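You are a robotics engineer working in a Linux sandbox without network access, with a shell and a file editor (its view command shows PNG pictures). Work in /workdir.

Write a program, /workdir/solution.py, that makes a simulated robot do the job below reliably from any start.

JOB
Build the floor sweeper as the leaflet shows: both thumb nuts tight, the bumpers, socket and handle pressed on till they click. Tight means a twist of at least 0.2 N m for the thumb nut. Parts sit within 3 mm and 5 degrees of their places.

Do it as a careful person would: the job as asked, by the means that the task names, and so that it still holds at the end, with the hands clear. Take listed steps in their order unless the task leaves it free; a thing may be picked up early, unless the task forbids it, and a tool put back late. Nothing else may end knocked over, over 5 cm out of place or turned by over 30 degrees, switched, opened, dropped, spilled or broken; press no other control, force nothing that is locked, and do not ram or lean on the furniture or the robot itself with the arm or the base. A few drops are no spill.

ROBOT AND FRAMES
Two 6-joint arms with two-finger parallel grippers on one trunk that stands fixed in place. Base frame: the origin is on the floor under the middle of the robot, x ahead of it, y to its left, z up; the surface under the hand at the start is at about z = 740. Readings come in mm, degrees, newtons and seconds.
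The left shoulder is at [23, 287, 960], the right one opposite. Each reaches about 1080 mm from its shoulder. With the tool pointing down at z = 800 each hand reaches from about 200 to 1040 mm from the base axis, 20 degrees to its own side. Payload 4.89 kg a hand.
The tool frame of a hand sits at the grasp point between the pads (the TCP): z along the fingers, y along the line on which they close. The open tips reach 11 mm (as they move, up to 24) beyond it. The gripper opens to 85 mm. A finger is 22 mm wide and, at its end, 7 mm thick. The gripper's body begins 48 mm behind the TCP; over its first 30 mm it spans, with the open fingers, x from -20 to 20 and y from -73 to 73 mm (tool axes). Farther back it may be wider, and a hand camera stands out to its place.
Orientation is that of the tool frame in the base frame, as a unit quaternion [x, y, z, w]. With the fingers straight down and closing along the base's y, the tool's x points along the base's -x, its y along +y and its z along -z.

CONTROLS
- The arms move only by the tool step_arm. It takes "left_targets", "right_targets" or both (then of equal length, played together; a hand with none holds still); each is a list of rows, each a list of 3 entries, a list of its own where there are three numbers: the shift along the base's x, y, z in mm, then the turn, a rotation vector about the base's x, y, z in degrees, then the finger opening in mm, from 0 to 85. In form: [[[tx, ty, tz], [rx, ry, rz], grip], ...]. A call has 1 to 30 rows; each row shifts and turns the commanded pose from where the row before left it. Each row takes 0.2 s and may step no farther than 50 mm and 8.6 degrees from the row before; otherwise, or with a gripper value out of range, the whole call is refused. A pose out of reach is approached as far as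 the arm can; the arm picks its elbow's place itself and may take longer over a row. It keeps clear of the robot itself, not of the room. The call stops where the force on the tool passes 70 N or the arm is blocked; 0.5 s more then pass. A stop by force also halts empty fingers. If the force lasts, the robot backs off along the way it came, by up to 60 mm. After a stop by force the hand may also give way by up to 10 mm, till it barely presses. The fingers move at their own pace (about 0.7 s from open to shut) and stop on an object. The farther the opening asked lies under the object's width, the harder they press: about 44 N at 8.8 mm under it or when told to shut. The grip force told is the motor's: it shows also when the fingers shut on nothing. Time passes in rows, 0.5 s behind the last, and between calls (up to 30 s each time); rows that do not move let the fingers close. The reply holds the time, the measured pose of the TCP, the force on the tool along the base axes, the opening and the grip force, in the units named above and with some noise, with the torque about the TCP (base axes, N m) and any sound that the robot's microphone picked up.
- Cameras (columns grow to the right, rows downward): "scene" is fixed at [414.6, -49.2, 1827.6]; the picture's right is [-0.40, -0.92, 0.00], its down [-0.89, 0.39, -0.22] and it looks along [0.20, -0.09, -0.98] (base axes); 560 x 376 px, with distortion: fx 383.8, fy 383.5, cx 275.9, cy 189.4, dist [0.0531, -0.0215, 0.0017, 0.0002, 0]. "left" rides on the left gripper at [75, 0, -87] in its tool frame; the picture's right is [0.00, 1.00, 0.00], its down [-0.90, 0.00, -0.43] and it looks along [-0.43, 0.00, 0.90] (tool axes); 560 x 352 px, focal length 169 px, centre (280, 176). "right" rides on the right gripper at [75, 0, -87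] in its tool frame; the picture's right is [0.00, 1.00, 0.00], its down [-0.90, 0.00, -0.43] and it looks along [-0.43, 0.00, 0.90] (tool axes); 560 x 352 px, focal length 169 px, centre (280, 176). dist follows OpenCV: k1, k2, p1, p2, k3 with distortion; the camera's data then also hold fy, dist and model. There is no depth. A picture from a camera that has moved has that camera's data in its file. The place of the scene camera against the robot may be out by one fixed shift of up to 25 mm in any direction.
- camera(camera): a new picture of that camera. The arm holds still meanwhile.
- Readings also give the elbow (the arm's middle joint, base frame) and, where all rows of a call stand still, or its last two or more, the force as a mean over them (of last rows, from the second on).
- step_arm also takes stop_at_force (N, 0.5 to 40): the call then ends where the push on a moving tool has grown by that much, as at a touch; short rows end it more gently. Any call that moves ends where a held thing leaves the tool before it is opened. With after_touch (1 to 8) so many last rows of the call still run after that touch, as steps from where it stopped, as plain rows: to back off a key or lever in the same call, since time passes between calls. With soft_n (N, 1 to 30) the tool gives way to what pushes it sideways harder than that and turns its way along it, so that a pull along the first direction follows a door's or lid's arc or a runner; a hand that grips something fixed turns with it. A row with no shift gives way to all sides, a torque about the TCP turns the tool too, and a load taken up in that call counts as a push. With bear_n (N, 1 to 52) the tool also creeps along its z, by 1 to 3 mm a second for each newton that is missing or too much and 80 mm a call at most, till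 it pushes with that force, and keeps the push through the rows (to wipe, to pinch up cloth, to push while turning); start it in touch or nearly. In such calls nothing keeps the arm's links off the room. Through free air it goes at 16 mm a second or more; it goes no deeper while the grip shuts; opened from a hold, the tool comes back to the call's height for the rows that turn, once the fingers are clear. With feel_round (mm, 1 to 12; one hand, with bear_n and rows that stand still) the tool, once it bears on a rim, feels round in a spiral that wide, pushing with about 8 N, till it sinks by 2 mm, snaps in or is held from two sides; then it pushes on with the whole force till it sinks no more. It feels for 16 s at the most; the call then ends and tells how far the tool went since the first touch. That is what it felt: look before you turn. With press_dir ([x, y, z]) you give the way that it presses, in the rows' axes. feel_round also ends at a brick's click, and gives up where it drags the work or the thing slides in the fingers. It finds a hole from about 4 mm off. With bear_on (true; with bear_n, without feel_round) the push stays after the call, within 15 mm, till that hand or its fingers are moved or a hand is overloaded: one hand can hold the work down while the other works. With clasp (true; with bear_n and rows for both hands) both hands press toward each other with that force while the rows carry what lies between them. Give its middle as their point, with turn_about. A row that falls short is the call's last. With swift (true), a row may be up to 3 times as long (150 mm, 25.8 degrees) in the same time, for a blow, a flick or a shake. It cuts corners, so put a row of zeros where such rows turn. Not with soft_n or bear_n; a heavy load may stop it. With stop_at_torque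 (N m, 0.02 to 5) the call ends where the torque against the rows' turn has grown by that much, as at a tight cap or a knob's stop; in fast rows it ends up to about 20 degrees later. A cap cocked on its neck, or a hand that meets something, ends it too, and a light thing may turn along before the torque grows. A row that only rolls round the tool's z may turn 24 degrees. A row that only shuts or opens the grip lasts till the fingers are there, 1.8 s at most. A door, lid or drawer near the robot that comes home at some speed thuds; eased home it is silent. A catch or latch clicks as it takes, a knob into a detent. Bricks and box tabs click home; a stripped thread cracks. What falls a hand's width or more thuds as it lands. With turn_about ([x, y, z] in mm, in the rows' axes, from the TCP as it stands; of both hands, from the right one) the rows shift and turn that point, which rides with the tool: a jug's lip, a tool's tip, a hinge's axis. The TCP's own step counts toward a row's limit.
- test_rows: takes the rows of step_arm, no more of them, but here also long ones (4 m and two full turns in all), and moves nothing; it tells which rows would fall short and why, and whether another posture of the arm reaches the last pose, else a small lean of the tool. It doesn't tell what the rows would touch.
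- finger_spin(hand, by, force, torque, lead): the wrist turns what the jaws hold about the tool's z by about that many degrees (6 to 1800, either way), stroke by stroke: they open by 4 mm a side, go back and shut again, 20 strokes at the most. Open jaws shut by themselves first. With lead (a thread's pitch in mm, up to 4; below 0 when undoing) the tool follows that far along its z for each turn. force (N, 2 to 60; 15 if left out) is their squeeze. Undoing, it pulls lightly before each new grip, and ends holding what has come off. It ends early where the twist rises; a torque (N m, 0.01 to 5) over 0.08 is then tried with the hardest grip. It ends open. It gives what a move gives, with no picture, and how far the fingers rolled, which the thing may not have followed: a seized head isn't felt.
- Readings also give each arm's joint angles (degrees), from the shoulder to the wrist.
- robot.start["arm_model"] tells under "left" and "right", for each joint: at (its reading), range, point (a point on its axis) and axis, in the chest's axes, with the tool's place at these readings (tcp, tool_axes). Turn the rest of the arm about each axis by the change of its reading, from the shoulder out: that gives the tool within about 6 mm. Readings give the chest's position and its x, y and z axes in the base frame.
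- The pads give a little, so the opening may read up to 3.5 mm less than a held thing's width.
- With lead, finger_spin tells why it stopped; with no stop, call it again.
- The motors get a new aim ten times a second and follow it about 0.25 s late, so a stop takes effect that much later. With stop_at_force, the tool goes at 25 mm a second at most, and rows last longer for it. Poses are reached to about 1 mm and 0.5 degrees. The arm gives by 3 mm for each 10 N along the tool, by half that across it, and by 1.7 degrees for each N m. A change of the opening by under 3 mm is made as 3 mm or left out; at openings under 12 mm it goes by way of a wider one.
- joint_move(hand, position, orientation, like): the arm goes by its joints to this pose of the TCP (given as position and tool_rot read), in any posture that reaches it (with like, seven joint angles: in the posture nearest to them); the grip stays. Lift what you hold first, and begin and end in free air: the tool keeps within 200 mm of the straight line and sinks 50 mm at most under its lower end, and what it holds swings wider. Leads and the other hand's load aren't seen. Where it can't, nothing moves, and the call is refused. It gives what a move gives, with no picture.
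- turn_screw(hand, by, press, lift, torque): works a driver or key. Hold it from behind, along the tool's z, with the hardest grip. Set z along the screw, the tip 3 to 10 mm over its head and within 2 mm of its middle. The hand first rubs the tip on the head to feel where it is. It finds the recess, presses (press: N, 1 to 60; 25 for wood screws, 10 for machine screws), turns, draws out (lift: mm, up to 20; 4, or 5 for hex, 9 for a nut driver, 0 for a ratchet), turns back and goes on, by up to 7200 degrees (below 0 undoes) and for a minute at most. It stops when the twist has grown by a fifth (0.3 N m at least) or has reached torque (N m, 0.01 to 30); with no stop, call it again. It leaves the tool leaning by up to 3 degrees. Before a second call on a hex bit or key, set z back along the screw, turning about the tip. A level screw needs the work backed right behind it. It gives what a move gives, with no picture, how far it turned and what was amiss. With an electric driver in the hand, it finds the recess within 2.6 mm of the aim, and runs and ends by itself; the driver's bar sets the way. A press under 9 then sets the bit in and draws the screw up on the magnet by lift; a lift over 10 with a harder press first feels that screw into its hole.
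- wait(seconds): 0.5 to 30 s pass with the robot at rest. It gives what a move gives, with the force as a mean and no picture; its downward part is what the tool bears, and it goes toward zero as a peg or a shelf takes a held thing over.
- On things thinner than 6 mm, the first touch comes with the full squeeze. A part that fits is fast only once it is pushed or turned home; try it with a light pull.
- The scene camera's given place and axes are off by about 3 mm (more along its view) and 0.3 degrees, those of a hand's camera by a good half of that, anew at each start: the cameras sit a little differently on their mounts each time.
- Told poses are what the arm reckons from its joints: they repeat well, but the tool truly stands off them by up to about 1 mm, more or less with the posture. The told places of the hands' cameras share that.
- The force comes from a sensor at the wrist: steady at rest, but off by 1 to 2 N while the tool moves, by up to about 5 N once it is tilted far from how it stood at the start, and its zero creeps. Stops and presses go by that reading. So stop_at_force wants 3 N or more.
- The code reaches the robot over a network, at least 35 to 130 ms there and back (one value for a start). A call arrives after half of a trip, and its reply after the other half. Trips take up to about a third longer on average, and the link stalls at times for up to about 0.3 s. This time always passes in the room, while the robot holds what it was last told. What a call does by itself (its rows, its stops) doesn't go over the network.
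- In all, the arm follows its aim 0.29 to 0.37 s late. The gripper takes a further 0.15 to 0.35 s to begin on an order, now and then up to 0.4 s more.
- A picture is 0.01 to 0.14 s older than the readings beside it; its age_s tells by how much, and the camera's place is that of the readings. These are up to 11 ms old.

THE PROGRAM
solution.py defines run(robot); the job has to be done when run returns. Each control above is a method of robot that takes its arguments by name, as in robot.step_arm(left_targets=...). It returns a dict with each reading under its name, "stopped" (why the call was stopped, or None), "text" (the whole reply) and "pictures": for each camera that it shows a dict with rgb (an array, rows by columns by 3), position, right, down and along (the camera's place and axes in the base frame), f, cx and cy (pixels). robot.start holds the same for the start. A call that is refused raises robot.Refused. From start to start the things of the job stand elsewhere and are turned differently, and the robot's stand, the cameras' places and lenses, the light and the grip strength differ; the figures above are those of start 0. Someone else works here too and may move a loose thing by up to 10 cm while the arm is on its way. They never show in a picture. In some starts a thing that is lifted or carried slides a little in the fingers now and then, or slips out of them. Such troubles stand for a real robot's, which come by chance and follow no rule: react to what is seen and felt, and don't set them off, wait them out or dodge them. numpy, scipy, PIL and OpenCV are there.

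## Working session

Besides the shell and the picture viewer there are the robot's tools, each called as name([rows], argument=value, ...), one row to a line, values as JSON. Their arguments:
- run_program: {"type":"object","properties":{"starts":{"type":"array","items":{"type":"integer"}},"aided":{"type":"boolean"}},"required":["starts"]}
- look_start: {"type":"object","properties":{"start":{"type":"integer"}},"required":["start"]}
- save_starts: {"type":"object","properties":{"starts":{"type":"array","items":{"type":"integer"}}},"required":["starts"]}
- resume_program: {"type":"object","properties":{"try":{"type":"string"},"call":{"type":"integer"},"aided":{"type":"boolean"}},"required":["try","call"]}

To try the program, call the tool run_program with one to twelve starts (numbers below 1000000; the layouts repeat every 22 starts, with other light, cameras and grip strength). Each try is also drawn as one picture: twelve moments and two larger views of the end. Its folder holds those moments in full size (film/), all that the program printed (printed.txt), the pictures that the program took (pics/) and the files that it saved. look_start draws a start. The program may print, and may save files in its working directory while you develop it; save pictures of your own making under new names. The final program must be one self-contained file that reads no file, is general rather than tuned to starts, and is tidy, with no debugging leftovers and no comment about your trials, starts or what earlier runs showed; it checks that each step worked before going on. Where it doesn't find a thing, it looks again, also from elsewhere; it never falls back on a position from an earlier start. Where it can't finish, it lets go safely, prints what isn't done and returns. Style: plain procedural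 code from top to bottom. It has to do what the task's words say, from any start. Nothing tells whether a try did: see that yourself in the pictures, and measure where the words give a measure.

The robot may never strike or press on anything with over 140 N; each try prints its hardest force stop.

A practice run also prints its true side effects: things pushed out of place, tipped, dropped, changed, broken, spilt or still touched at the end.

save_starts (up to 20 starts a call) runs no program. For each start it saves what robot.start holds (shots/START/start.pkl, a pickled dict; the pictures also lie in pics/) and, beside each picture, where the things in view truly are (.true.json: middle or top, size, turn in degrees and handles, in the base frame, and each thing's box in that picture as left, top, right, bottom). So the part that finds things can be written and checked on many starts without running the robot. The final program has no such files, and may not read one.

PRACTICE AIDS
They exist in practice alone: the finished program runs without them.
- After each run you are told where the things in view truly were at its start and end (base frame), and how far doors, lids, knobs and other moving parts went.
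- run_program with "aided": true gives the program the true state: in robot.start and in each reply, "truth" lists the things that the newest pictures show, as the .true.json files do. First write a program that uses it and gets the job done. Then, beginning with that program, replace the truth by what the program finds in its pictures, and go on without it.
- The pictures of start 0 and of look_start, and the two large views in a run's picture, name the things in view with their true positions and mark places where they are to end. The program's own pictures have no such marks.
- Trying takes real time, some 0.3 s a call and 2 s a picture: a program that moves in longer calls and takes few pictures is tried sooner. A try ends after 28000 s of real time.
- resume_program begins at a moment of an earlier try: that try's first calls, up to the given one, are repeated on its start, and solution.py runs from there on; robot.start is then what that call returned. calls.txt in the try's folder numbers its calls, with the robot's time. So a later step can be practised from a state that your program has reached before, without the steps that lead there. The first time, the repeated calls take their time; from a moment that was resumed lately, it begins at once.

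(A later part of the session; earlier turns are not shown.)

```bash
cd /workdir && cat src/40_arms.py src/50_looking.py
```

```text
# ---------------------------------------------------------------- the arms

ROBOT = {"clicked": False}
ARMS = {hand: {"side": side, "held": None} for hand, side in zip(HANDS, (1, -1))}
DOWN = np.diag([-1.0, 1.0, -1.0])
CAMERA = np.array([75.0, 0.0, -87.0])
UPPER_ARM, FOREARM, WRIST_ASIDE, WRIST_LINK, WRIST_TO_TCP = 425.0, 392.2, 134.0, 100.0, 242.1
HAND_BALLS = np.array([[84, 0, -101, 31], [50, 0, -120, 22], [0, 0, -105, 41], [0, 0, -145, 43],
                       [0, 0, -190, 45], [0, 0, -242, 50], [0, 0, -275, 48]], float)
ROLL_LIMIT = 168


def other(hand):
    return HANDS[1 - HANDS.index(hand)]


def require(condition, trouble):
    if not condition:
        raise RuntimeError(trouble)


def take_readings(reply):
    ROBOT["clicked"] |= any(sound in str(reply.get("heard")) for sound in ("click", "snap"))
    for hand, arm in ARMS.items():
        arm["tool"] = pose(reply[f"{hand}_position"], Rotation.from_quat(reply[f"{hand}_tool_rot"]).as_matrix())
        arm["gap"] = float(np.clip(reply[f"{hand}_finger_gap"], 0, 85))
        arm["force"] = np.array(reply[f"{hand}_force"], float)
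        if "aim" not in arm or np.any(np.greater(apart(arm["aim"], arm["tool"]), (1.3, 0.6))):
            arm["aim"] = arm["tool"]
    for hand, arm in ARMS.items():
        if arm["held"]:
            arm["held"]["pose"] = arm["tool"] @ arm["hold"]
            if arm["gap"] < arm["width"] / 3:
                give_up_hold(hand)
    return reply


def give_up_hold(hand):
    """Notes that the fingers are empty; the part is expected on the bench under them."""
    thing, ARMS[hand]["held"] = ARMS[hand]["held"], None
    spot = middle_of(thing)
    thing["pose"] = shifted(thing["pose"], Z * (ROOM["bench"] + support_height(spot) + 12 - spot[2]))
    thing["fell"] = True
    raise RuntimeError(f"the {thing['kind']} is no longer in the fingers")


def wrist_axes(hand, places, alongs):
    """The wrist point, the normal of the arm's plane and the direction of the wrist link."""
    arm = ARMS[hand]
    wrist = places - WRIST_TO_TCP * alongs
    out = wrist - arm["base"]
    swing = np.arctan2(out[:, 1], out[:, 0]) + arm["side"] * np.arcsin(
        WRIST_ASIDE / np.maximum(np.hypot(out[:, 0], out[:, 1]), WRIST_ASIDE))
    normal = np.column_stack([-np.sin(swing), np.cos(swing), np.zeros(len(swing))])
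    return wrist, normal, np.cross(alongs, normal)


def roll_of(hand, tools):
    link = wrist_axes(hand, tools[:, :3, 3], tools[:, :3, 2])[2]
    return np.degrees(np.arctan2(-np.sum(link * tools[:, :3, 1], axis=1), -np.sum(link * tools[:, :3, 0], axis=1)))


def posture(hand, tools):
    """For each tool pose, how much reach the arm has to spare, and balls (x, y, z, radius) that cover it."""
    arm = ARMS[hand]
    wrist, normal, link = wrist_axes(hand, tools[:, :3, 3], tools[:, :3, 2])
    knuckle, inward = wrist - WRIST_LINK * unit(link), -arm["side"] * normal
    end = knuckle - (WRIST_ASIDE - 7) * inward
    span = np.linalg.norm(end - arm["base"], axis=1, keepdims=True)
    line = (end - arm["base"]) / span
    ahead = np.minimum((span ** 2 + UPPER_ARM ** 2 - FOREARM ** 2) / (2 * span), UPPER_ARM)
    elbow = arm["base"] + ahead * line + np.sqrt(UPPER_ARM ** 2 - ahead ** 2) * np.cross(line, normal)
    centres = [tools[:, :3, :3] @ ball[:3] + tools[:, :3, 3] for ball in HAND_BALLS]
    centres += [(wrist + knuckle) / 2, knuckle, knuckle - 25 * unit(link), (knuckle + end) / 2, end - 25 * inward]
    forearm = [end + (elbow - end) * k / 6 for k in range(7)]
    centres += forearm + [elbow + 131 * inward + (arm["base"] - elbow) * k / 5 for k in range(6)]
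    radii = np.concatenate([HAND_BALLS[:, 3], [45, 50, 48, 48, 48], [55] * 7, [75] * 6])
    balls = np.dstack([np.stack(centres, axis=1), np.tile(radii, (len(tools), 1))])
    folded = np.linalg.norm(balls[:, :3, None, :3] - balls[:, None, -13:, :3], axis=3).min(axis=(1, 2)) < 115
    awkward = folded | (span[:, 0] < 230) | (np.linalg.norm(link, axis=1) < 0.35)
    awkward |= (np.abs(roll_of(hand, tools)) > ROLL_LIMIT) | (tools[:, 2, 2] > -0.15)
    return np.where(awkward, -100.0, UPPER_ARM + FOREARM - 12 - span[:, 0]), balls


def between(hand, start, goal, fractions):
    """Tool poses on a straight line; the wrist rolls the way round that its range allows."""
    fractions = np.asarray(fractions, float)[:, None]
    tools = np.tile(np.eye(4), (len(fractions), 1, 1))
    tools[:, :3, 3] = start[:3, 3] + fractions * (goal[:3, 3] - start[:3, 3])
    lean = turn_of(turn_onto(start[:3, 2], goal[:3, 2]))
    tools[:, :3, 2] = Rotation.from_rotvec(fractions * lean, degrees=True).apply(start[:3, 2].copy())
    first, last = np.radians(roll_of(hand, np.array([start, goal])))
    roll = first + fractions * (last - first)
    link = unit(wrist_axes(hand, tools[:, :3, 3], tools[:, :3, 2])[2])
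    tools[:, :3, 0] = np.sin(roll) * np.cross(tools[:, :3, 2], link) - np.cos(roll) * link
    tools[:, :3, 1] = np.cross(tools[:, :3, 2], tools[:, :3, 0])
    if abs(last - first) < 1 and apart(start, goal)[1] < 30:
        turns = Rotation.from_rotvec(fractions * offset_of(goal, start)[3:], degrees=True)
        tools[:, :3, :3] = turns.as_matrix() @ start[:3, :3]
    return tools


def way_length(hand, start, goal):
    """The length of a move in mm, a degree of turn counting as 6."""
    tools = between(hand, start, goal, np.linspace(0, 1, 13))
    return 12 * max(max(far, 6 * turned) for far, turned in map(apart, tools[:-1], tools[1:]))


def room_around(points, but=(), limit=90):
    """The distance of each point from the bench and all that stands on it, up to a limit."""
    flat = points.reshape(-1, 3)
    room = np.minimum(flat[:, 2] - ROOM["bench"], limit)
    if ROOM["clutter"] is not None:
        cells = (flat - [*MAP_CORNER, ROOM["bench"]]) / VOXEL
        room = np.minimum(room, ndimage.map_coordinates(ROOM["clutter"], cells.T, order=1, mode="nearest"))
    squares = np.sum(flat * flat, axis=1)
    for shape, place in bodies(*but, *(arm["held"] for arm in ARMS.values())):
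        middle = apply(place, shape["middle"])
        near = np.flatnonzero(squares - 2 * (flat @ middle) + middle @ middle < (shape["radius"] + limit) ** 2)
        local = apply(inverse(place), flat[near])
        beyond = np.linalg.norm(np.maximum(np.abs(local - shape["middle"]) - shape["half"], 0), axis=1)
        close = beyond < room[near]
        if close.any():
            exact = distance_to(shape, local[close])
            room[near[close]] = np.minimum(room[near[close]], np.maximum(exact, np.where(exact > 0, beyond[close], exact)))
    return room.reshape(points.shape[:-1])


def carried(tools, points):
    return np.einsum("nij,kj->nki", tools[:, :3, :3], points) + tools[:, None, :3, 3]


def room_between_hands(tools, gap, there_gap):
    """The room between two hands, for poses of the one in the tool frame of the other."""
    mine, theirs = fingers_model(round(gap)), fingers_model(round(there_gap))
    tips = mine["hull"][mine["hull"][:, 2] > tip_of(gap) - 22]
    points = carried(tools, np.vstack([mine["corners"], tips[::3]]))
    back = carried(np.linalg.inv(tools), theirs["corners"])
    balls, radii = carried(tools, HAND_BALLS[:4, :3]), HAND_BALLS[:4, 3]
    return np.min([distance_to(theirs, points.reshape(-1, 3)).reshape(len(tools), -1).min(axis=1),
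                   np.min(np.linalg.norm(points[:, :, None] - HAND_BALLS[:4, :3], axis=3) - radii, axis=(1, 2)) - 5,
                   np.min(np.linalg.norm(back[:, :, None] - HAND_BALLS[:4, :3], axis=3) - radii, axis=(1, 2)) - 5,
                   np.min(np.linalg.norm(balls[:, :, None] - HAND_BALLS[:4, :3], axis=3) - radii - radii[:, None],
                          axis=(1, 2)) - 12], axis=0)


def room_between(hand, tools, gap, there, there_gap):
    """For each tool pose, the room between this arm and the other one, with its tool there."""
    balls, theirs = posture(hand, tools)[1], posture(other(hand), there[None])[1][0]
    far = np.linalg.norm(balls[:, :, None, :3] - theirs[:, :3], axis=3) - balls[:, :, None, 3] - theirs[:, 3]
    room = np.min([far.min(axis=(1, 2)) - 12,
                   np.min(np.linalg.norm(balls[:, 4:, :3] - there[:3, 3], axis=2) - balls[:, 4:, 3], axis=1) - 70,
                   np.min(np.linalg.norm(theirs[4:, :3] - tools[:, None, :3, 3], axis=2) - theirs[4:, 3], axis=1) - 70],
                  axis=0)
    return np.minimum(room, room_between_hands(inverse(there) @ tools, gap, there_gap)) if room.min() < 220 else room


def clearance(hand, tools, gap, but=(), fine=False, laden=False, alone=False):
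    """For each tool pose, the least room round the fingers and the arm; below zero also when out of reach."""
    arm, twin = ARMS[hand], ARMS[other(hand)]
    spare, balls = posture(hand, tools)
    if spare.min() < 0:
        return np.minimum(spare, 0) - 50
    fingers = fingers_model(round(gap))
    points = [fingers["corners"], fingers["hull"][::9]]
    if fine:
        points.append(fingers["hull"][fingers["hull"][:, 2] > tip_of(gap) - 22])
    if laden and arm["held"]:
        points.append(apply(arm["hold"], arm["held"]["shape"]["hull"][::3]))
    room = np.minimum(room_around(carried(tools, np.vstack(points)), but, 10 if fine else 30).min(axis=1),
                      np.min(room_around(balls[:, :-6, :3], but) - balls[:, :-6, 3], axis=1) - 4)
    return room if alone else np.minimum(room, room_between(hand, tools, gap, twin["tool"], twin["gap"]))


def send(hand, tools, grip=None, **options):
    """Steps through tool poses, and gives the last reply."""
    arm = ARMS[hand]
    arm["grip"] = arm["grip"] if grip is None else float(np.clip(grip, 0, 85))
    for begin in range(0, len(tools), 30):
        batch = list(tools[begin:begin + 30])
        steps = [offset_of(to, since) for since, to in zip([tools[begin - 1] if begin else arm["aim"]] + batch, batch)]
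        rows = [[step[:3].tolist(), step[3:].tolist(), arm["grip"]] for step in steps]
        arm["aim"] = batch[-1]
        reply = take_readings(ROBOT["link"].step_arm(**{f"{hand}_targets": rows}, **options))
        if reply["stopped"]:
            break
        require(options or np.all(np.less(apart(arm["tool"], batch[-1]), (12, 4))), "the arm fell short of its way")
    return reply


def glide(hand, goals, grip=None):
    """Moves along straight legs, easing into and out of each one."""
    tools, start = [], ARMS[hand]["aim"]
    for goal in goals:
        steps = np.linspace(0, 1, 3 + int(way_length(hand, start, goal) / 30))[1:]
        tools.extend(between(hand, start, goal, steps ** 2 * (3 - 2 * steps)))
        start = goal
    stopped = send(hand, tools, grip)["stopped"]
    require(not stopped, f"a move was stopped: {stopped}")


def feel(hand, goal, force, step=5.0):
    """Moves slowly and stops at a touch; tells whether the way was free."""
    start = ARMS[hand]["aim"]
    steps = np.linspace(0, 1, 2 + int(way_length(hand, start, goal) / step))[1:]
    return send(hand, between(hand, start, goal, steps), stop_at_force=force)["stopped"] is None


def settle(hand, goal):
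    """Moves to a near pose and trims what the joints' friction leaves over."""
    arm = ARMS[hand]
    glide(hand, [goal])
    for _ in range(2):
        error = offset_of(arm["tool"], goal)
        if np.linalg.norm(error[:3]) < 0.5 and np.linalg.norm(error[3:]) < 0.25:
            break
        arm["aim"] = nudged(goal, error * (1 if np.linalg.norm(error[:3]) > 1.3 else 0.5))
        send(hand, [goal] * 2)


def set_fingers(hand, opening):
    send(hand, [ARMS[hand]["aim"]] * 3, opening)


def lift(hand, height):
    glide(hand, [shifted(ARMS[hand]["aim"], Z * height)])


def bear_down(hand, force, **options):
    send(hand, [ARMS[hand]["aim"]] * 4, bear_n=force, press_dir=[0, 0, -1], **options)


def backed(tool, distance):
    return shifted(tool, -distance * tool[:3, 2])


def raised(hand, tool, height):
    """A pose lifted till the fingers and their load are that high, and drawn in as far as the reach demands."""
    arm = ARMS[hand]
    low = tool[2, 3] - 25
    if arm["held"]:
        low = min(low, apply(tool @ arm["hold"], arm["held"]["shape"]["corners"])[:, 2].min())
    tool = shifted(tool, Z * max(0, ROOM["bench"] + height - low))
    spare = posture(hand, tool[None])[0][0]
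    return shifted(tool, unit((tool[:3, 3] - arm["base"]) * [1, 1, 0]) * min(0, 1.3 * spare - 3) * (spare != -100))


def route(hand, goal, gap):
    """Corners of a free way to a pose, as low as may be, or None."""
    start = ARMS[hand]["aim"]
    gaps = {round(gap), round(ARMS[hand]["gap"])}
    ends = [min(clearance(hand, end[None], g, laden=True)[0] for g in gaps) for end in (start, goal)]
    heights = [0] * (apart(start, goal)[0] < 90) + [70, 110, 170, 250, 330]
    for attempt in range(150):
        height = heights[attempt] if attempt < len(heights) else RANDOM.uniform(70, 330)
        corners = [start, goal]
        if attempt >= len(heights):
            corners = [shifted(backed(end, RANDOM.uniform(0, 120)), RANDOM.normal(size=3) * [40, 40, 0]) for end in corners]
            middle = between(hand, *corners, [RANDOM.uniform(0.2, 0.8)])[0]
            corners.insert(1, shifted(middle, [RANDOM.uniform(-250, 50), RANDOM.normal() * 100, 0]))
        corners = [raised(hand, corner, height) for corner in corners] + [goal]
        wanted = max(6.0, 25 - attempt / 4)
        for a, b in zip([start] + corners, corners):
            tools = between(hand, a, b, np.linspace(0, 1, 2 + int(way_length(hand, a, b) / 18))[1:])
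            need = wanted
            for end, room in zip((start, goal), ends):
                gone = np.linalg.norm(tools[:, :3, 3] - end[:3, 3], axis=1)
                need = np.minimum(need, max(room, -5) - 2 + np.maximum(0, gone - 40) / 6)
            if any(np.any(clearance(hand, tools, g, laden=True) < need) for g in gaps):
                break
        else:
            log("route", hand, attempt, ends)
            return [b for a, b in zip([start] + corners, corners) if b is goal or max(apart(a, b)) > 0.5]
    log("NO ROUTE", hand, start[:3, 3], goal[:3, 3], ends)
    return None


def travel(hand, goal, grip=None):
    """Goes to a pose by a free way; tells whether there was one."""
    corners = route(hand, goal, ARMS[hand]["gap"] if grip is None else grip)
    if corners is None:
        return False
    glide(hand, corners, grip)
    if apart(ARMS[hand]["tool"], goal)[0] > 1.3:
        glide(hand, [goal])
    return apart(ARMS[hand]["tool"], goal)[0] < 3


def park(hand):
    goal = pose([400, ARMS[hand]["side"] * 560, ROOM["bench"] + 350], DOWN)
    return apart(ARMS[hand]["tool"], goal)[0] < 70 or travel(hand, goal)


def snap(hand):
    picture = ROBOT["link"].camera(camera=hand)["pictures"][hand]
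    return make_view(picture, hand, ARMS[hand]["tool"], ARMS[hand]["gap"])


def connect(robot):
    ROBOT["link"] = robot
    take_readings(robot.start)
    for hand, arm in ARMS.items():
        arm["base"] = np.add(robot.start["chest position"], robot.start["arm_model"][hand]["point"][0])
        arm["grip"] = 85.0
        MOUNT[hand] = np.eye(4)


# ---------------------------------------------------------------- looking

SURVEY = ((560, 420, 0), (560, 100, 0), (760, 120, 70), (800, 330, 100), (800, 480, 100))
ROUND_PINCH = np.array([0.8, 0.3, 0.8, 1.2, 3, 1.2])
FLAT_PINCH = np.array([0.8, 0.25, 0.8, 0.02, 1.5, 0.1])
LONG_PINCH = np.array([0.5, 0.2, 0.8, 0.05, 0.1, 0.05])


def survey_views(scatter=0):
    """Pictures of the whole bench, from above everything that stands on it."""
    views, height = [], ROOM["bench"] + 360
    for hand, arm in ARMS.items():
        travel(hand, pose([*arm["tool"][:2, 3], height], arm["tool"][:3, :3]))
    for hand, arm in ARMS.items():
        park(other(hand))
        for x, y, yaw in SURVEY + RANDOM.uniform(-scatter, 0, (len(SURVEY), 3)):
            if travel(hand, pose([x, arm["side"] * y, height], turn(Z * arm["side"] * yaw) @ DOWN), 85):
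                views.append(snap(hand))
    return views


def take_stock():
    """Maps the bench and finds the parts on it; gives the views."""
    THINGS.clear()
    ROOM["clutter"] = None
    views = survey_views()
    map_bench(views)
    find_parts(views, ["chassis"], ROOM["station"])
    for chassis in things("chassis"):
        chassis["pose"] = fit_mounts(views, chassis["shape"], chassis["pose"], FLAT, bodies(chassis), (3, 2, 1.5))
    find_all_parts(views, ROOM["station"], GROUPS[:5])
    map_clutter(views)
    find_boards(views)
    find_racked_parts(views)
    find_all_parts(views, ROOM["station"])
    spread_clutter()
    return views


def nearest_hand(point):
    return "left" if point[1] > 0 else "right"


def look_at(hand, points, taken=(), but=(), roll=None):
    """A close picture of some points from another side than the views taken, in a list that may be empty."""
    middle, count, now = points.mean(axis=0), 500, ARMS[hand]["tool"]
    tools = np.tile(np.eye(4), (count, 1, 1))
    turns = np.column_stack([RANDOM.uniform(0, 360, count), RANDOM.normal(size=(count, 2)) * 14])
    tools[:, :3, :3] = Rotation.from_euler("zxy", turns, degrees=True).as_matrix() @ DOWN
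    sights = np.einsum("nij,nj->ni", tools[:, :3, :3], unit(RANDOM.uniform((-0.5, -0.4, 1), (0, 0.4, 1), (count, 3))))
    far = RANDOM.uniform(135, 260, count) + np.ptp(points[:, 2]) / 3
    tools[:, :3, 3] = middle - far[:, None] * sights - tools[:, :3, :3] @ CAMERA
    x, y, z = np.moveaxis(carried(np.linalg.inv(tools), points) - CAMERA, 2, 0)
    cost = far / 50 + 3 * np.mean((x > 0.33 * z) | (x < -0.7 * z) | (np.abs(y) > 1.1 * z), axis=1)
    cost += np.linalg.norm(tools[:, :3, 3] - now[:3, 3], axis=1) / 400 + 4 * (1 + tools[:, 2, 2])
    rolls = roll_of(hand, tools)
    cost += np.abs(rolls - roll_of(hand, now[None])) / 150 if roll is None else np.abs(rolls - roll) / 25
    cost += 10 * np.maximum(0, sights[:, 2] + 0.9)
    for view in taken:
        cost += 25 * np.maximum(0, sights @ unit(middle - eye_of(view)[:3, 3]) - 0.82)
    gap = ARMS[hand]["gap"] if ARMS[hand]["held"] else 85
    free = (k for k in np.argsort(cost) if clearance(hand, tools[k:k + 1], gap, laden=True)[0] > 18
            and room_around(middle - np.arange(40, 130, 10)[:, None] * sights[k], but).min() > 5)
    for k in itertools.islice(free, 3):
        if travel(hand, tools[k], None if ARMS[hand]["held"] else 85):
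            return [snap(hand)]
    return []


def close_views(hand, thing, count):
    park(other(hand))
    views = []
    for _ in range(count):
        views += look_at(hand, apply(thing["pose"], thing["shape"]["skin"][:60]), views, [thing])
    return views


def resting(kind, place):
    """The nearest pose in which a part stands or lies level on the bench, on a board or on the sweeper."""
    up = place[:3, 2]
    rotation = turn_onto(up, up * (Z if abs(up[2]) > 0.7 else X + Y)) @ place[:3, :3]
    if kind not in ROUND:
        rotation = turn_onto(rotation[:, 0], rotation[:, 0] * (X + Y)) @ rotation
    place = pose(apply(place, SHAPES[kind]["middle"]) - rotation @ SHAPES[kind]["middle"], rotation)
    under = apply(place, SHAPES[kind]["corners"])[:, 2].min() - ROOM["bench"]
    foot = [[*place[:2, 3], ROOM["bench"] + 4]]
    on_board = any(distance_to(board["shape"], apply(inverse(board["pose"]), foot))[0] < 0
                   for board in things("rack") + things("strip"))
    on_sweeper = 0 if kind in ("chassis", "cover") else support_height(place[:3, 3])
    return shifted(place, Z * (max(BOARD_TOP * on_board, on_sweeper) - under))


def refind(thing, views):
    """Fits a part anew at about its place, favouring poses in which it rests; tells whether it is there."""
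    kind, shape, others = thing["kind"], thing["shape"], bodies(thing)
    tables = [paint_table(view, others) for view in views]
    place, merit = search_pose(views, tables, shape, thing["pose"][None], leeway_of(kind), others)
    found = [(place, merit * stands_out(views, tables, shape, place))]
    marked = apply(thing["pose"], shape["skin"][shape["skin_paint"] < STEEL]).mean(axis=0)
    found += [search_spot(views, tables, kind, marked, [lean], others, 3)
              for leans in SIGNS[kind][2].values() for lean in leans]
    free, most = max(found, key=lambda entry: entry[1])
    guesses = [(free, leeway_of(kind), 1)]
    guesses += [(resting(kind, place), RESTING, 1.2) for place, merit in found if merit >= 0.6 * most]
    for guess, leeway, favour in guesses:
        for slide in range(-8, 9, 2) if kind in ("roller", "comb") else [0]:
            slid = shifted(guess, slide * guess[:3, np.argmax(shape["half"])])
            place, merit = fit_and_rate(views, tables, shape, slid, leeway, others)
            found.append((place, favour * merit * stands_out(views, tables, shape, place)))
    place, merit = max(found, key=lambda entry: entry[1])
    log("refind", kind, place[:3, 3], place[:3, 2], (most, merit), "moved", apart(place, thing["pose"])[0])
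    mark("refind", views, kind, place)
    if merit < GOOD_FIT or clashes(kind, place, thing):
        return False
    thing["pose"] = place
    return True


def search_bench(kind, thorough):
    """Looks for a missing part all over the bench, from above or from close by."""
    views = survey_views(60)
    if thorough:
        views, spots = [], map_points(80)[50::90, 45::90][ROOM["station"][50::90, 45::90]]
        for spot in sorted(spots, key=lambda spot: spot[1]):
            park(other(nearest_hand(spot)))
            views += look_at(nearest_hand(spot), spot[None])
    group = next(group for group in GROUPS if kind in group)
    for thing in [thing for name in group for thing in things(name, "loose")]:
        forget(thing)
    find_all_parts(views, ROOM["station"])
    spread_clutter()


def place_in_line(thing):
    """A part that fell or lies on the sweeper comes first, then one not yet tried, then the nearest."""
    spot = middle_of(thing)
    return not (thing["fell"] or support_height(spot)), thing["tries"], spot[0]


def locate(kind):
    """A loose part of a kind, just seen from close by."""
    searches = 0
    for _ in range(8):
        if not things(kind, "loose") or (len(things(kind)) < COUNTS[kind] and not searches):
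            require(searches < 2, f"no {kind} was found")
            search_bench(kind, searches > 0)
            searches += 1
            continue
        thing = min(things(kind, "loose"), key=place_in_line)
        spot = middle_of(thing)
        views = close_views(nearest_hand(spot), thing, 2)
        if views and refind(thing, views):
            if np.linalg.norm(middle_of(thing) - spot) < 25:
                return thing
        else:
            forget(thing)
            near = np.linalg.norm(map_points(0)[..., :2] - spot[:2], axis=2) < 150
            if views:
                find_parts(views, [kind], ROOM["station"] & near)
    raise RuntimeError(f"no {kind} was found")


def calibrate(survey):
    """Measures the chassis from close by, and with it how the hand cameras sit; corrects the map by that."""
    chassis, views = locate("chassis"), []
    for hand in HANDS:
        park(other(hand))
        for roll in (-135, -45, 45, 135):
            views += look_at(hand, apply(chassis["pose"], chassis["shape"]["skin"][:60]), views[-1:], [chassis], roll)
    for view in views:
        place, share = fit_edges([view], chassis["shape"], chassis["pose"], LONG, bodies(chassis), (7, 5, 3, 2))
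        require(share > GOOD_FIT and apart(place, chassis["pose"])[0] < 10, "the chassis is not where it was")
    chassis["pose"] = fit_mounts(views, chassis["shape"], levelled(chassis["pose"], ROOM["bench"]), FLAT, bodies(chassis))
    log("mounts", [offset_of(MOUNT[hand], np.eye(4)) for hand in HANDS], chassis["pose"][:3, 3])
    mark("calibrate", views, "chassis", chassis["pose"])
    for thing in THINGS:
        if thing is not chassis:
            seen = [survey[k] for k in best_views(survey, middle_of(thing), 4)]
            leeway = (1, 1, 0.02, 0.005, 0.005, 0.3) if thing["state"] == "fixed" else (1, 1, 1, 1, 1, 1)
            thing["pose"] = fit_edges(seen, thing["shape"], thing["pose"], leeway, bodies(thing), (2, 1.5))[0]
    chassis["state"] = "built"


def sweeper():
    """The part by which the sweeper is best seen."""
    return (things("cover", "built") or things("chassis"))[0]


def move_sweeper(place):
    move = levelled(place, sweeper()["pose"][2, 3]) @ inverse(sweeper()["pose"])
    for thing in THINGS:
        if thing["state"] == "built":
            thing["pose"] = move @ thing["pose"]


def follow_sweeper(views):
    """Corrects the place of the sweeper, which stands loose; tells whether it showed about where it was."""
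    lead, chassis = sweeper(), things("chassis")[0]
    place, share = fit_edges(views, lead["shape"], lead["pose"], (4, 4, 0.3, 0.005, 0.005, 2), bodies(lead),
                             (4, 2.5, 1.5, 1.5))
    log("follow", lead["kind"], offset_of(place, lead["pose"]), share)
    mark("follow", views, lead["kind"], place)
    if share < 0.45:
        return False
    move_sweeper(place)
    if lead is not chassis:
        place, share = fit_edges(views, chassis["shape"], chassis["pose"], (0.5, 0.5, 0.2, 0.005, 0.005, 0.3),
                                 bodies(chassis), (2.5, 1.5))
        log("  under", offset_of(place, chassis["pose"]), share)
        mark("under", views, "chassis", place)
        if share > 0.45:
            chassis["pose"] = levelled(place, ROOM["bench"])
    return True


def refind_sweeper(hand):
    """Looks for the sweeper round the place where it stood."""
    lead, views = sweeper(), []
    for _ in range(3):
        views += look_at(hand, apply(lead["pose"], lead["shape"]["skin"][:60] * [1.6, 2, 0] + Z * 60), views)
    others = bodies(*(thing for thing in THINGS if thing["state"] == "built"))
    tables = [paint_table(view, others) for view in views]
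    guesses = jostled(np.tile(lead["pose"], (20000, 1, 1)), lead["pose"], (50, 50, 0, 0, 0, 20))
    guesses[0] = lead["pose"]
    place, merit = search_pose(views, tables, lead["shape"], guesses, FLAT, others, tries=8)
    log("refind sweeper", offset_of(place, lead["pose"]), merit)
    require(merit > FAR_FIT, "the sweeper was not found")
    move_sweeper(place)
    require(follow_sweeper(views), "the sweeper was not found")


def check_hold(hand, view, thorough=True):
    """Measures how a part sits in the fingers; keeps the old measure unless this one is clearer or it has slid."""
    arm = ARMS[hand]
    thing, pads = arm["held"], backed(arm["tool"], 6 - tip_of(arm["gap"]))
    shape, was, others, tables = thing["shape"], thing["pose"], bodies(thing), [paint_table(view, [])]
    leeway = LONG_PINCH if thing["kind"] == "handle" else FLAT_PINCH if arm["width"] < 15 else ROUND_PINCH
    unmoved = fit_and_rate([view], tables, shape, was, leeway / 10, others, (1.5,), pads)[1]
    found = [fit_and_rate([view], tables, shape, was, leeway, others, pivot=pads)]
    for sag in (2, 3.5, 5, 6.5, 8, 10):
        place, merit = fit_and_rate([view], tables, shape, shifted(was, -Z * sag), leeway / 5, others, (1.5,), pads)
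        found.append((place, merit + (0.05 if merit > unmoved + 0.2 else -0.1)))
    if thorough and max(entry[1] for entry in found) < 0.65 * max(arm["merit"], 0.7):
        for spread in (3, 7):
            guesses = jostled(np.tile(was, (800, 1, 1)), pads, spread * leeway)
            place, merit = search_pose([view], tables, shape, guesses, 1.5 * leeway, others, pads, 3)
            found.append((place, merit * stands_out([view], tables, shape, place) - 0.15))
    rated = []
    for place, merit in found:
        if thing["kind"] in ROUND:
            place = pose(place[:3, 3], turn_onto(was[:3, 2], place[:3, 2]) @ was[:3, :3])
        slip = offset_of(place @ inverse(was) @ pads, pads) / [10, 10, 25, 40, 40, 40]
        rated.append((place, merit / (1 + slip @ slip)))
    place, merit = max(rated, key=lambda entry: entry[1])
    log("hold", thing["kind"], offset_of(inverse(arm["tool"]) @ place, arm["hold"]), unmoved, merit, int(np.argmax([e[1] for e in rated])), merit > max(GOOD_FIT, min(arm["merit"], unmoved + 0.15)))
    mark("hold", [view], thing["kind"], place)
    if merit > max(GOOD_FIT, min(arm["merit"], unmoved + 0.15)):
        arm["hold"], arm["merit"], thing["pose"] = inverse(arm["tool"]) @ place, merit, place
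```

```bash
cd /workdir && cat src/60_planning.py src/70_handling.py
```

```text
# ---------------------------------------------------------------- choosing grasps

# A pinch: a point of the part, the line on which the fingers close, the way they point, how far that may
# swing about the line, the width between the pads, and how far the tips may reach past the point.
ALL_ROUND = range(0, 181, 15)
PINCHES = {
    "roller": [((0, 0, 0), Y, X, (0, -20, 20, -40, 40), 36.4, (8, 5))],
    "wheel": [((13, 0, 0), Z, -X, (0,), 12.6, (5,)), ((0, 0, 0), Y, Z, ALL_ROUND, 38, (7, 4))],
    "comb": [((0, 0, 8), Y, -Z, (0, -15, 15), 3.1, (4, 0.5))]
            + [((x, 0, 0), Z, Y, (0, 180), 26, (0.7,)) for x in (-42, 42)],
    "pan": [((0, 0, 27), Y, -Z, (0, -15, 15, -30, 30), 6, (8, 4))]
           + [((x, y, 10), Z, -Y * np.sign(y), (0,), 20, (6,)) for x in (-42, 42) for y in (-13, 13)]
           + [((0, 0, 8), Y, Z, (0,), 34.4, (5,))],
    "cover": [((0, 0, 27), turn(Z * yaw) @ X, -Z, (0,), 31.4, (8,)) for yaw in range(0, 180, 30)],
    "nut": [((0, 0, 2), Y, -Z, ALL_ROUND, 26.8, (5, 2.5))],
    "bumper": [((0, 0, 0), Y, Z, ALL_ROUND, 27.2, (3.5, 1))],
    "socket": [((0, 0, 12), Y, -Z, ALL_ROUND, 24.2, (7, 4))],
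    "handle": [((0, 0, 190), Y, -Z, (0, 20), 22.4, (14,)), ((0, 0, 145), Y, -Z, (60,), 22.4, (5,))],
}
# A fit: how far above its seat a part first meets anything, from what height it may fall home,
# and how far the tool may lean.
FITS = {"roller": (10, 5, 45), "wheel": (14, 3, 40), "comb": (15, 10, 30), "pan": (20, 8, 40), "cover": (31, 2, 30),
        "nut": (14.5, 0, 9), "bumper": (11, 4, 35), "socket": (18, 8, 62), "handle": (24, 0, 65)}
REVERSIBLE = ("roller", "wheel", "bumper")
FASTENED = ("nut", "bumper", "socket", "handle")
STAND_OFF = 45.0


@functools.cache
def grasps_of(kind):
    """All the ways to hold a part: a cost, a width, and tool poses in its frame that are alike by its roundness."""
    spins = np.array([pose(rotation=turn(Z * spin)) for spin in (range(0, 360, 10) if kind in ROUND else [0])])
    grasps = []
    for point, closing, pointing, swings, width, depths in PINCHES[kind]:
        for swing, depth, side in itertools.product(swings, depths, (1, -1)):
            along = turn(closing * swing) @ pointing
            axes = np.column_stack([np.cross(side * closing, along), side * closing, along])
            tool = pose(point + along * (depth - tip_of(width)), axes)
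            grasps.append(((depths[0] - depth) / 4 + abs(swing) / 10 * (kind not in ROUND), width, spins @ tool))
    return grasps


def pose_cost(hand, tools):
    """How awkward tool poses are; infinite out of reach."""
    spare = posture(hand, tools)[0]
    cost = 3 * (1 + tools[:, 2, 2]) + 0.5 * (roll_of(hand, tools) / ROLL_LIMIT) ** 4 + 5 / np.maximum(spare, 1)
    return np.where(spare > 0, cost, np.inf)


def room_cost(room):
    return np.where(room > 0.4, np.maximum(0, 2 / (np.abs(room) + 0.5) - 0.2), np.inf)


def plan_placing(hand, thing, hold, width, seat):
    """The best way to put a part on its seat: a cost, the part's pose there, and the height for letting go."""
    kind = thing["kind"]
    entry, fall, lean = FITS[kind]
    turns = itertools.product((0, 180) if kind in REVERSIBLE else [0], range(0, 360, 10 if kind in ROUND else 180))
    places = np.array([seat @ pose(rotation=turn(X * flip) @ turn(Z * spin)) for flip, spin in turns])
    tools = places @ inverse(hold)
    costs = np.where(-tools[:, 2, 2] > np.cos(np.radians(lean)), pose_cost(hand, tools), np.inf)
    best, rises = (np.inf, None, None), np.arange(fall + 1.0)
    for k in np.argsort(costs):
        if costs[k] + 0.05 >= best[0]:
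            break
        way = np.array([shifted(tools[k], Z * rise) for rise in (*rises, entry + 40)])
        room = clearance(hand, way, width + 5, [thing], fine=True, alone=True)
        total = costs[k] + rises / 5 + room_cost(np.minimum(room[:-1], room[-1]))
        if total.min() < best[0]:
            best = (total.min(), places[k], rises[total.argmin()])
    return best


def meeting_pose(giver, taker_tool, spot):
    """A pose of the giving hand in which both tools slope down alike; the taker's tool is given in its frame."""
    across = unit(Z - taker_tool[:3, 2])
    down = unit(Z + taker_tool[:3, 2] - 0.01 * (X - across * across[0]))
    side = -ARMS[giver]["side"] * Y
    return pose(spot, np.column_stack([side, -Z, np.cross(Z, side)]) @ np.array([across, down, np.cross(across, down)]))


def plan_handover(kind, hold, width, onward_costs):
    """The best grasp with which the other hand can take a part over: a cost, a width and a pose in the part's frame."""
    best = (np.inf, None, None)
    for (cost, span, grasps), onward in sorted(zip(grasps_of(kind), onward_costs), key=lambda pair: pair[0][0] + pair[1]):
        if cost + onward + 0.5 < best[0]:
            tools = hold @ grasps
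            costs = np.where(tools[:, 2, 2] > -0.8, cost + onward + np.abs(tools[:, 2, 2] + 0.5), np.inf)
            costs += room_cost(room_between_hands(tools, span + 4, width + 4) - 1)
            if costs.min() < best[0]:
                best = (costs.min(), span, grasps[costs.argmin()])
    return best


def placing_costs(hand, thing, seat):
    return [plan_placing(hand, thing, inverse(grasps[0]), width, seat)[0] for _, width, grasps in grasps_of(thing["kind"])]


def plan_pick(thing, seat):
    """The best hand, grasp, width and opening for a part, counting what it takes to get it to its seat."""
    kind, ways, best = thing["kind"], [], (np.inf, None)
    direct = {hand: placing_costs(hand, thing, seat) for hand in HANDS}
    for hand in HANDS:
        for (cost, width, grasps), onward in zip(grasps_of(kind), direct[hand]):
            grasps = grasps[(thing["pose"] @ grasps)[:, 2, 2] < -0.3]
            if len(grasps):
                if onward == np.inf:
                    onward = min(10, 2.5 + plan_handover(kind, inverse(grasps[0]), width, direct[other(hand)])[0])
                ways.append((cost + onward + 0.3 * (hand != nearest_hand(middle_of(thing))), hand, grasps, width))
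    for skew, slack in ((0, 0), (1, 0), (1.5, 0), (2, 0), (1.5, 2)):
        options = []
        for cost, hand, grasps, width in ways:
            spread = skew * 2.5 * (FLAT_PINCH if width < 15 else ROUND_PINCH) * [1, 0, 0.3, 1, 0.4, 1]
            grasps = jostled(grasps, grasps @ pose(Z * (tip_of(width) - 5)), spread)
            costs = cost + skew + 5 * slack + pose_cost(hand, thing["pose"] @ grasps)
            costs += RANDOM.uniform(0, thing["tries"], len(grasps))
            options += [(total, hand, grasp, width) for total, grasp in zip(costs, grasps)]
        for cost, hand, grasp, width in sorted(options, key=lambda option: option[0]):
            if cost + 0.05 >= best[0]:
                break
            tool = thing["pose"] @ grasp
            lift = np.array([tool, shifted(tool, Z * 25)])
            shut = slack + clearance(hand, lift, width, [thing], fine=True, alone=True).min()
            way = np.array([backed(tool, back) for back in (0, 10, 25, STAND_OFF)])
            for play, extra in ((14, 0), (7, 0.6)):
                if cost + extra + room_cost(shut) < best[0]:
                    room = min(shut, slack + clearance(hand, way, width + play, [thing], fine=True, alone=True).min())
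                    if cost + extra + room_cost(room) < best[0]:
                        best = (cost + extra + room_cost(room), (hand, grasp, width, width + play))
                        log("   pick option", hand, cost, best[0], skew, width, play, room, tool[:3, 2])
    require(best[1], f"the fingers can't get at the {kind}")
    return best[1]


# ---------------------------------------------------------------- handling

def take(hand, thing, grasp, width):
    """From the stand-off: looks once more, moves in and shuts the fingers on a part."""
    arm, view = ARMS[hand], snap(hand)
    twin = ARMS[other(hand)]
    others = bodies(thing) + [(fingers_model(round(twin["gap"])), twin["tool"])]
    place, merit = fit_and_rate([view], [paint_table(view, others[-1:])], thing["shape"], thing["pose"],
                                (0.7, 0.7, 0.4, 0.6, 0.6, 0.6), others, (3, 2, 1.5))
    log("take", thing["kind"], offset_of(place, thing["pose"]), merit)
    mark("take", [view], thing["kind"], place)
    if merit < FAR_FIT:
        require(twin["held"], f"the {thing['kind']} is not where it was")
        place = thing["pose"]
    goal = place @ grasp
    glide(hand, [backed(goal, 32)])
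    if feel(hand, goal, 6):
        settle(hand, goal)
    require(apart(arm["tool"], goal)[0] < 2.5, f"the fingers met something on the way to the {thing['kind']}")
    set_fingers(hand, 0)
    if abs(arm["gap"] - width + 1) > 4:
        set_fingers(hand, width + 14)
        raise RuntimeError(f"the fingers did not shut on the {thing['kind']} as planned")
    miss = offset_of(inverse(goal) @ arm["tool"], np.eye(4)) * [1, 0, 1, 0, 1, 0]
    arm.update(held=thing, hold=inverse(grasp @ nudged(np.eye(4), miss)), width=width, merit=0.0)


def let_go(hand, play=5):
    arm = ARMS[hand]
    arm["held"] = None
    set_fingers(hand, arm["width"] + play)


def pick_up(thing, seat):
    """Lifts a part off the bench; gives the hand that holds it."""
    try:
        hand, grasp, width, opening = plan_pick(thing, seat)
    finally:
        thing["tries"] += 1
    park(other(hand))
    require(travel(hand, backed(thing["pose"] @ grasp, STAND_OFF), opening), f"no way leads to the {thing['kind']}")
    take(hand, thing, grasp, width)
    lift(hand, 30)
    check_hold(hand, snap(hand))
    return hand


def free_spots(margin):
    """Points of the bench in reach of both hands, those with much room round them first."""
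    points = map_points(0)
    taken = footprints(bodies(*(arm["held"] for arm in ARMS.values())), 0) | (ROOM["height"] > 0)
    room = ndimage.distance_transform_edt(ROOM["station"] & ROOM["top"] & ~taken) * CELL
    merit = np.minimum(room, margin) - np.linalg.norm(points[..., :2] - [560, 0], axis=2) / 8
    return points[::10, ::10].reshape(-1, 3)[np.argsort(-merit[::10, ::10], axis=None)]


def over_bare_bench(hand):
    """Carries a part to a little above a free spot, the tool leaning as it does."""
    arm = ARMS[hand]
    lowest = apply(arm["held"]["pose"], arm["held"]["shape"]["corners"])[:, 2].min()
    foot = inverse(pose([*middle_of(arm["held"])[:2], lowest - 35])) @ arm["tool"]
    goals = (pose(spot, turn(Z * yaw)) @ foot for spot in free_spots(arm["held"]["shape"]["radius"] + 50)[:40]
             for yaw in (0, 45, -45, 90, -90, 180))
    roomy = (goal for goal in goals if clearance(hand, goal[None], arm["gap"], laden=True)[0] > 20)
    require(any(travel(hand, goal) for goal in itertools.islice(roomy, 3)), "no way leads to a free spot")


def hand_over(giver, seat):
    """Passes a part to the other hand, so that it is held in a way that suits its seat."""
    taker, arm = other(giver), ARMS[giver]
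    thing = arm["held"]
    _, width, grasp = plan_handover(thing["kind"], arm["hold"], arm["width"], placing_costs(taker, thing, seat))
    if grasp is None:
        put_down(giver)
        raise RuntimeError(f"the {thing['kind']} has to be taken anew")
    for attempt, spot in enumerate(np.repeat(free_spots(60)[:50], 6, axis=0)):
        tool = meeting_pose(giver, arm["hold"] @ grasp, spot + Z * RANDOM.uniform(70, 90 + 2 * attempt))
        tool = nudged(tool, RANDOM.normal(size=6) * min(attempt, 20))
        way = np.array([backed(tool @ arm["hold"] @ grasp, back) for back in (0, STAND_OFF)])
        if (clearance(giver, np.array([tool, backed(tool, STAND_OFF)]), arm["width"], laden=True, alone=True).min() > 20
                and clearance(taker, way, width + 14, alone=True).min() > 20
                and room_between(taker, way, width + 4, tool, arm["width"]).min() > 0):
            break
    else:
        raise RuntimeError("the hands have no room to meet")
    log("handover", attempt, tool[:3, 3], tool[:3, 2], way[0][:3, 2])
    require(travel(giver, tool), "no way leads to where the hands meet")
    check_hold(giver, snap(giver))
    require(travel(taker, backed(thing["pose"] @ grasp, STAND_OFF), width + 12), "no way leads to where the hands meet")
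    take(taker, thing, grasp, width)
    let_go(giver, 10)
    glide(giver, [backed(arm["aim"], STAND_OFF)])
    check_hold(taker, snap(taker))
    return taker


def put_down(hand):
    """Lays a held part on a free spot of the bench."""
    over_bare_bench(hand)
    feel(hand, shifted(ARMS[hand]["aim"], -Z * 45), 4)
    let_go(hand, 14)
    glide(hand, [backed(ARMS[hand]["aim"], STAND_OFF)])
```

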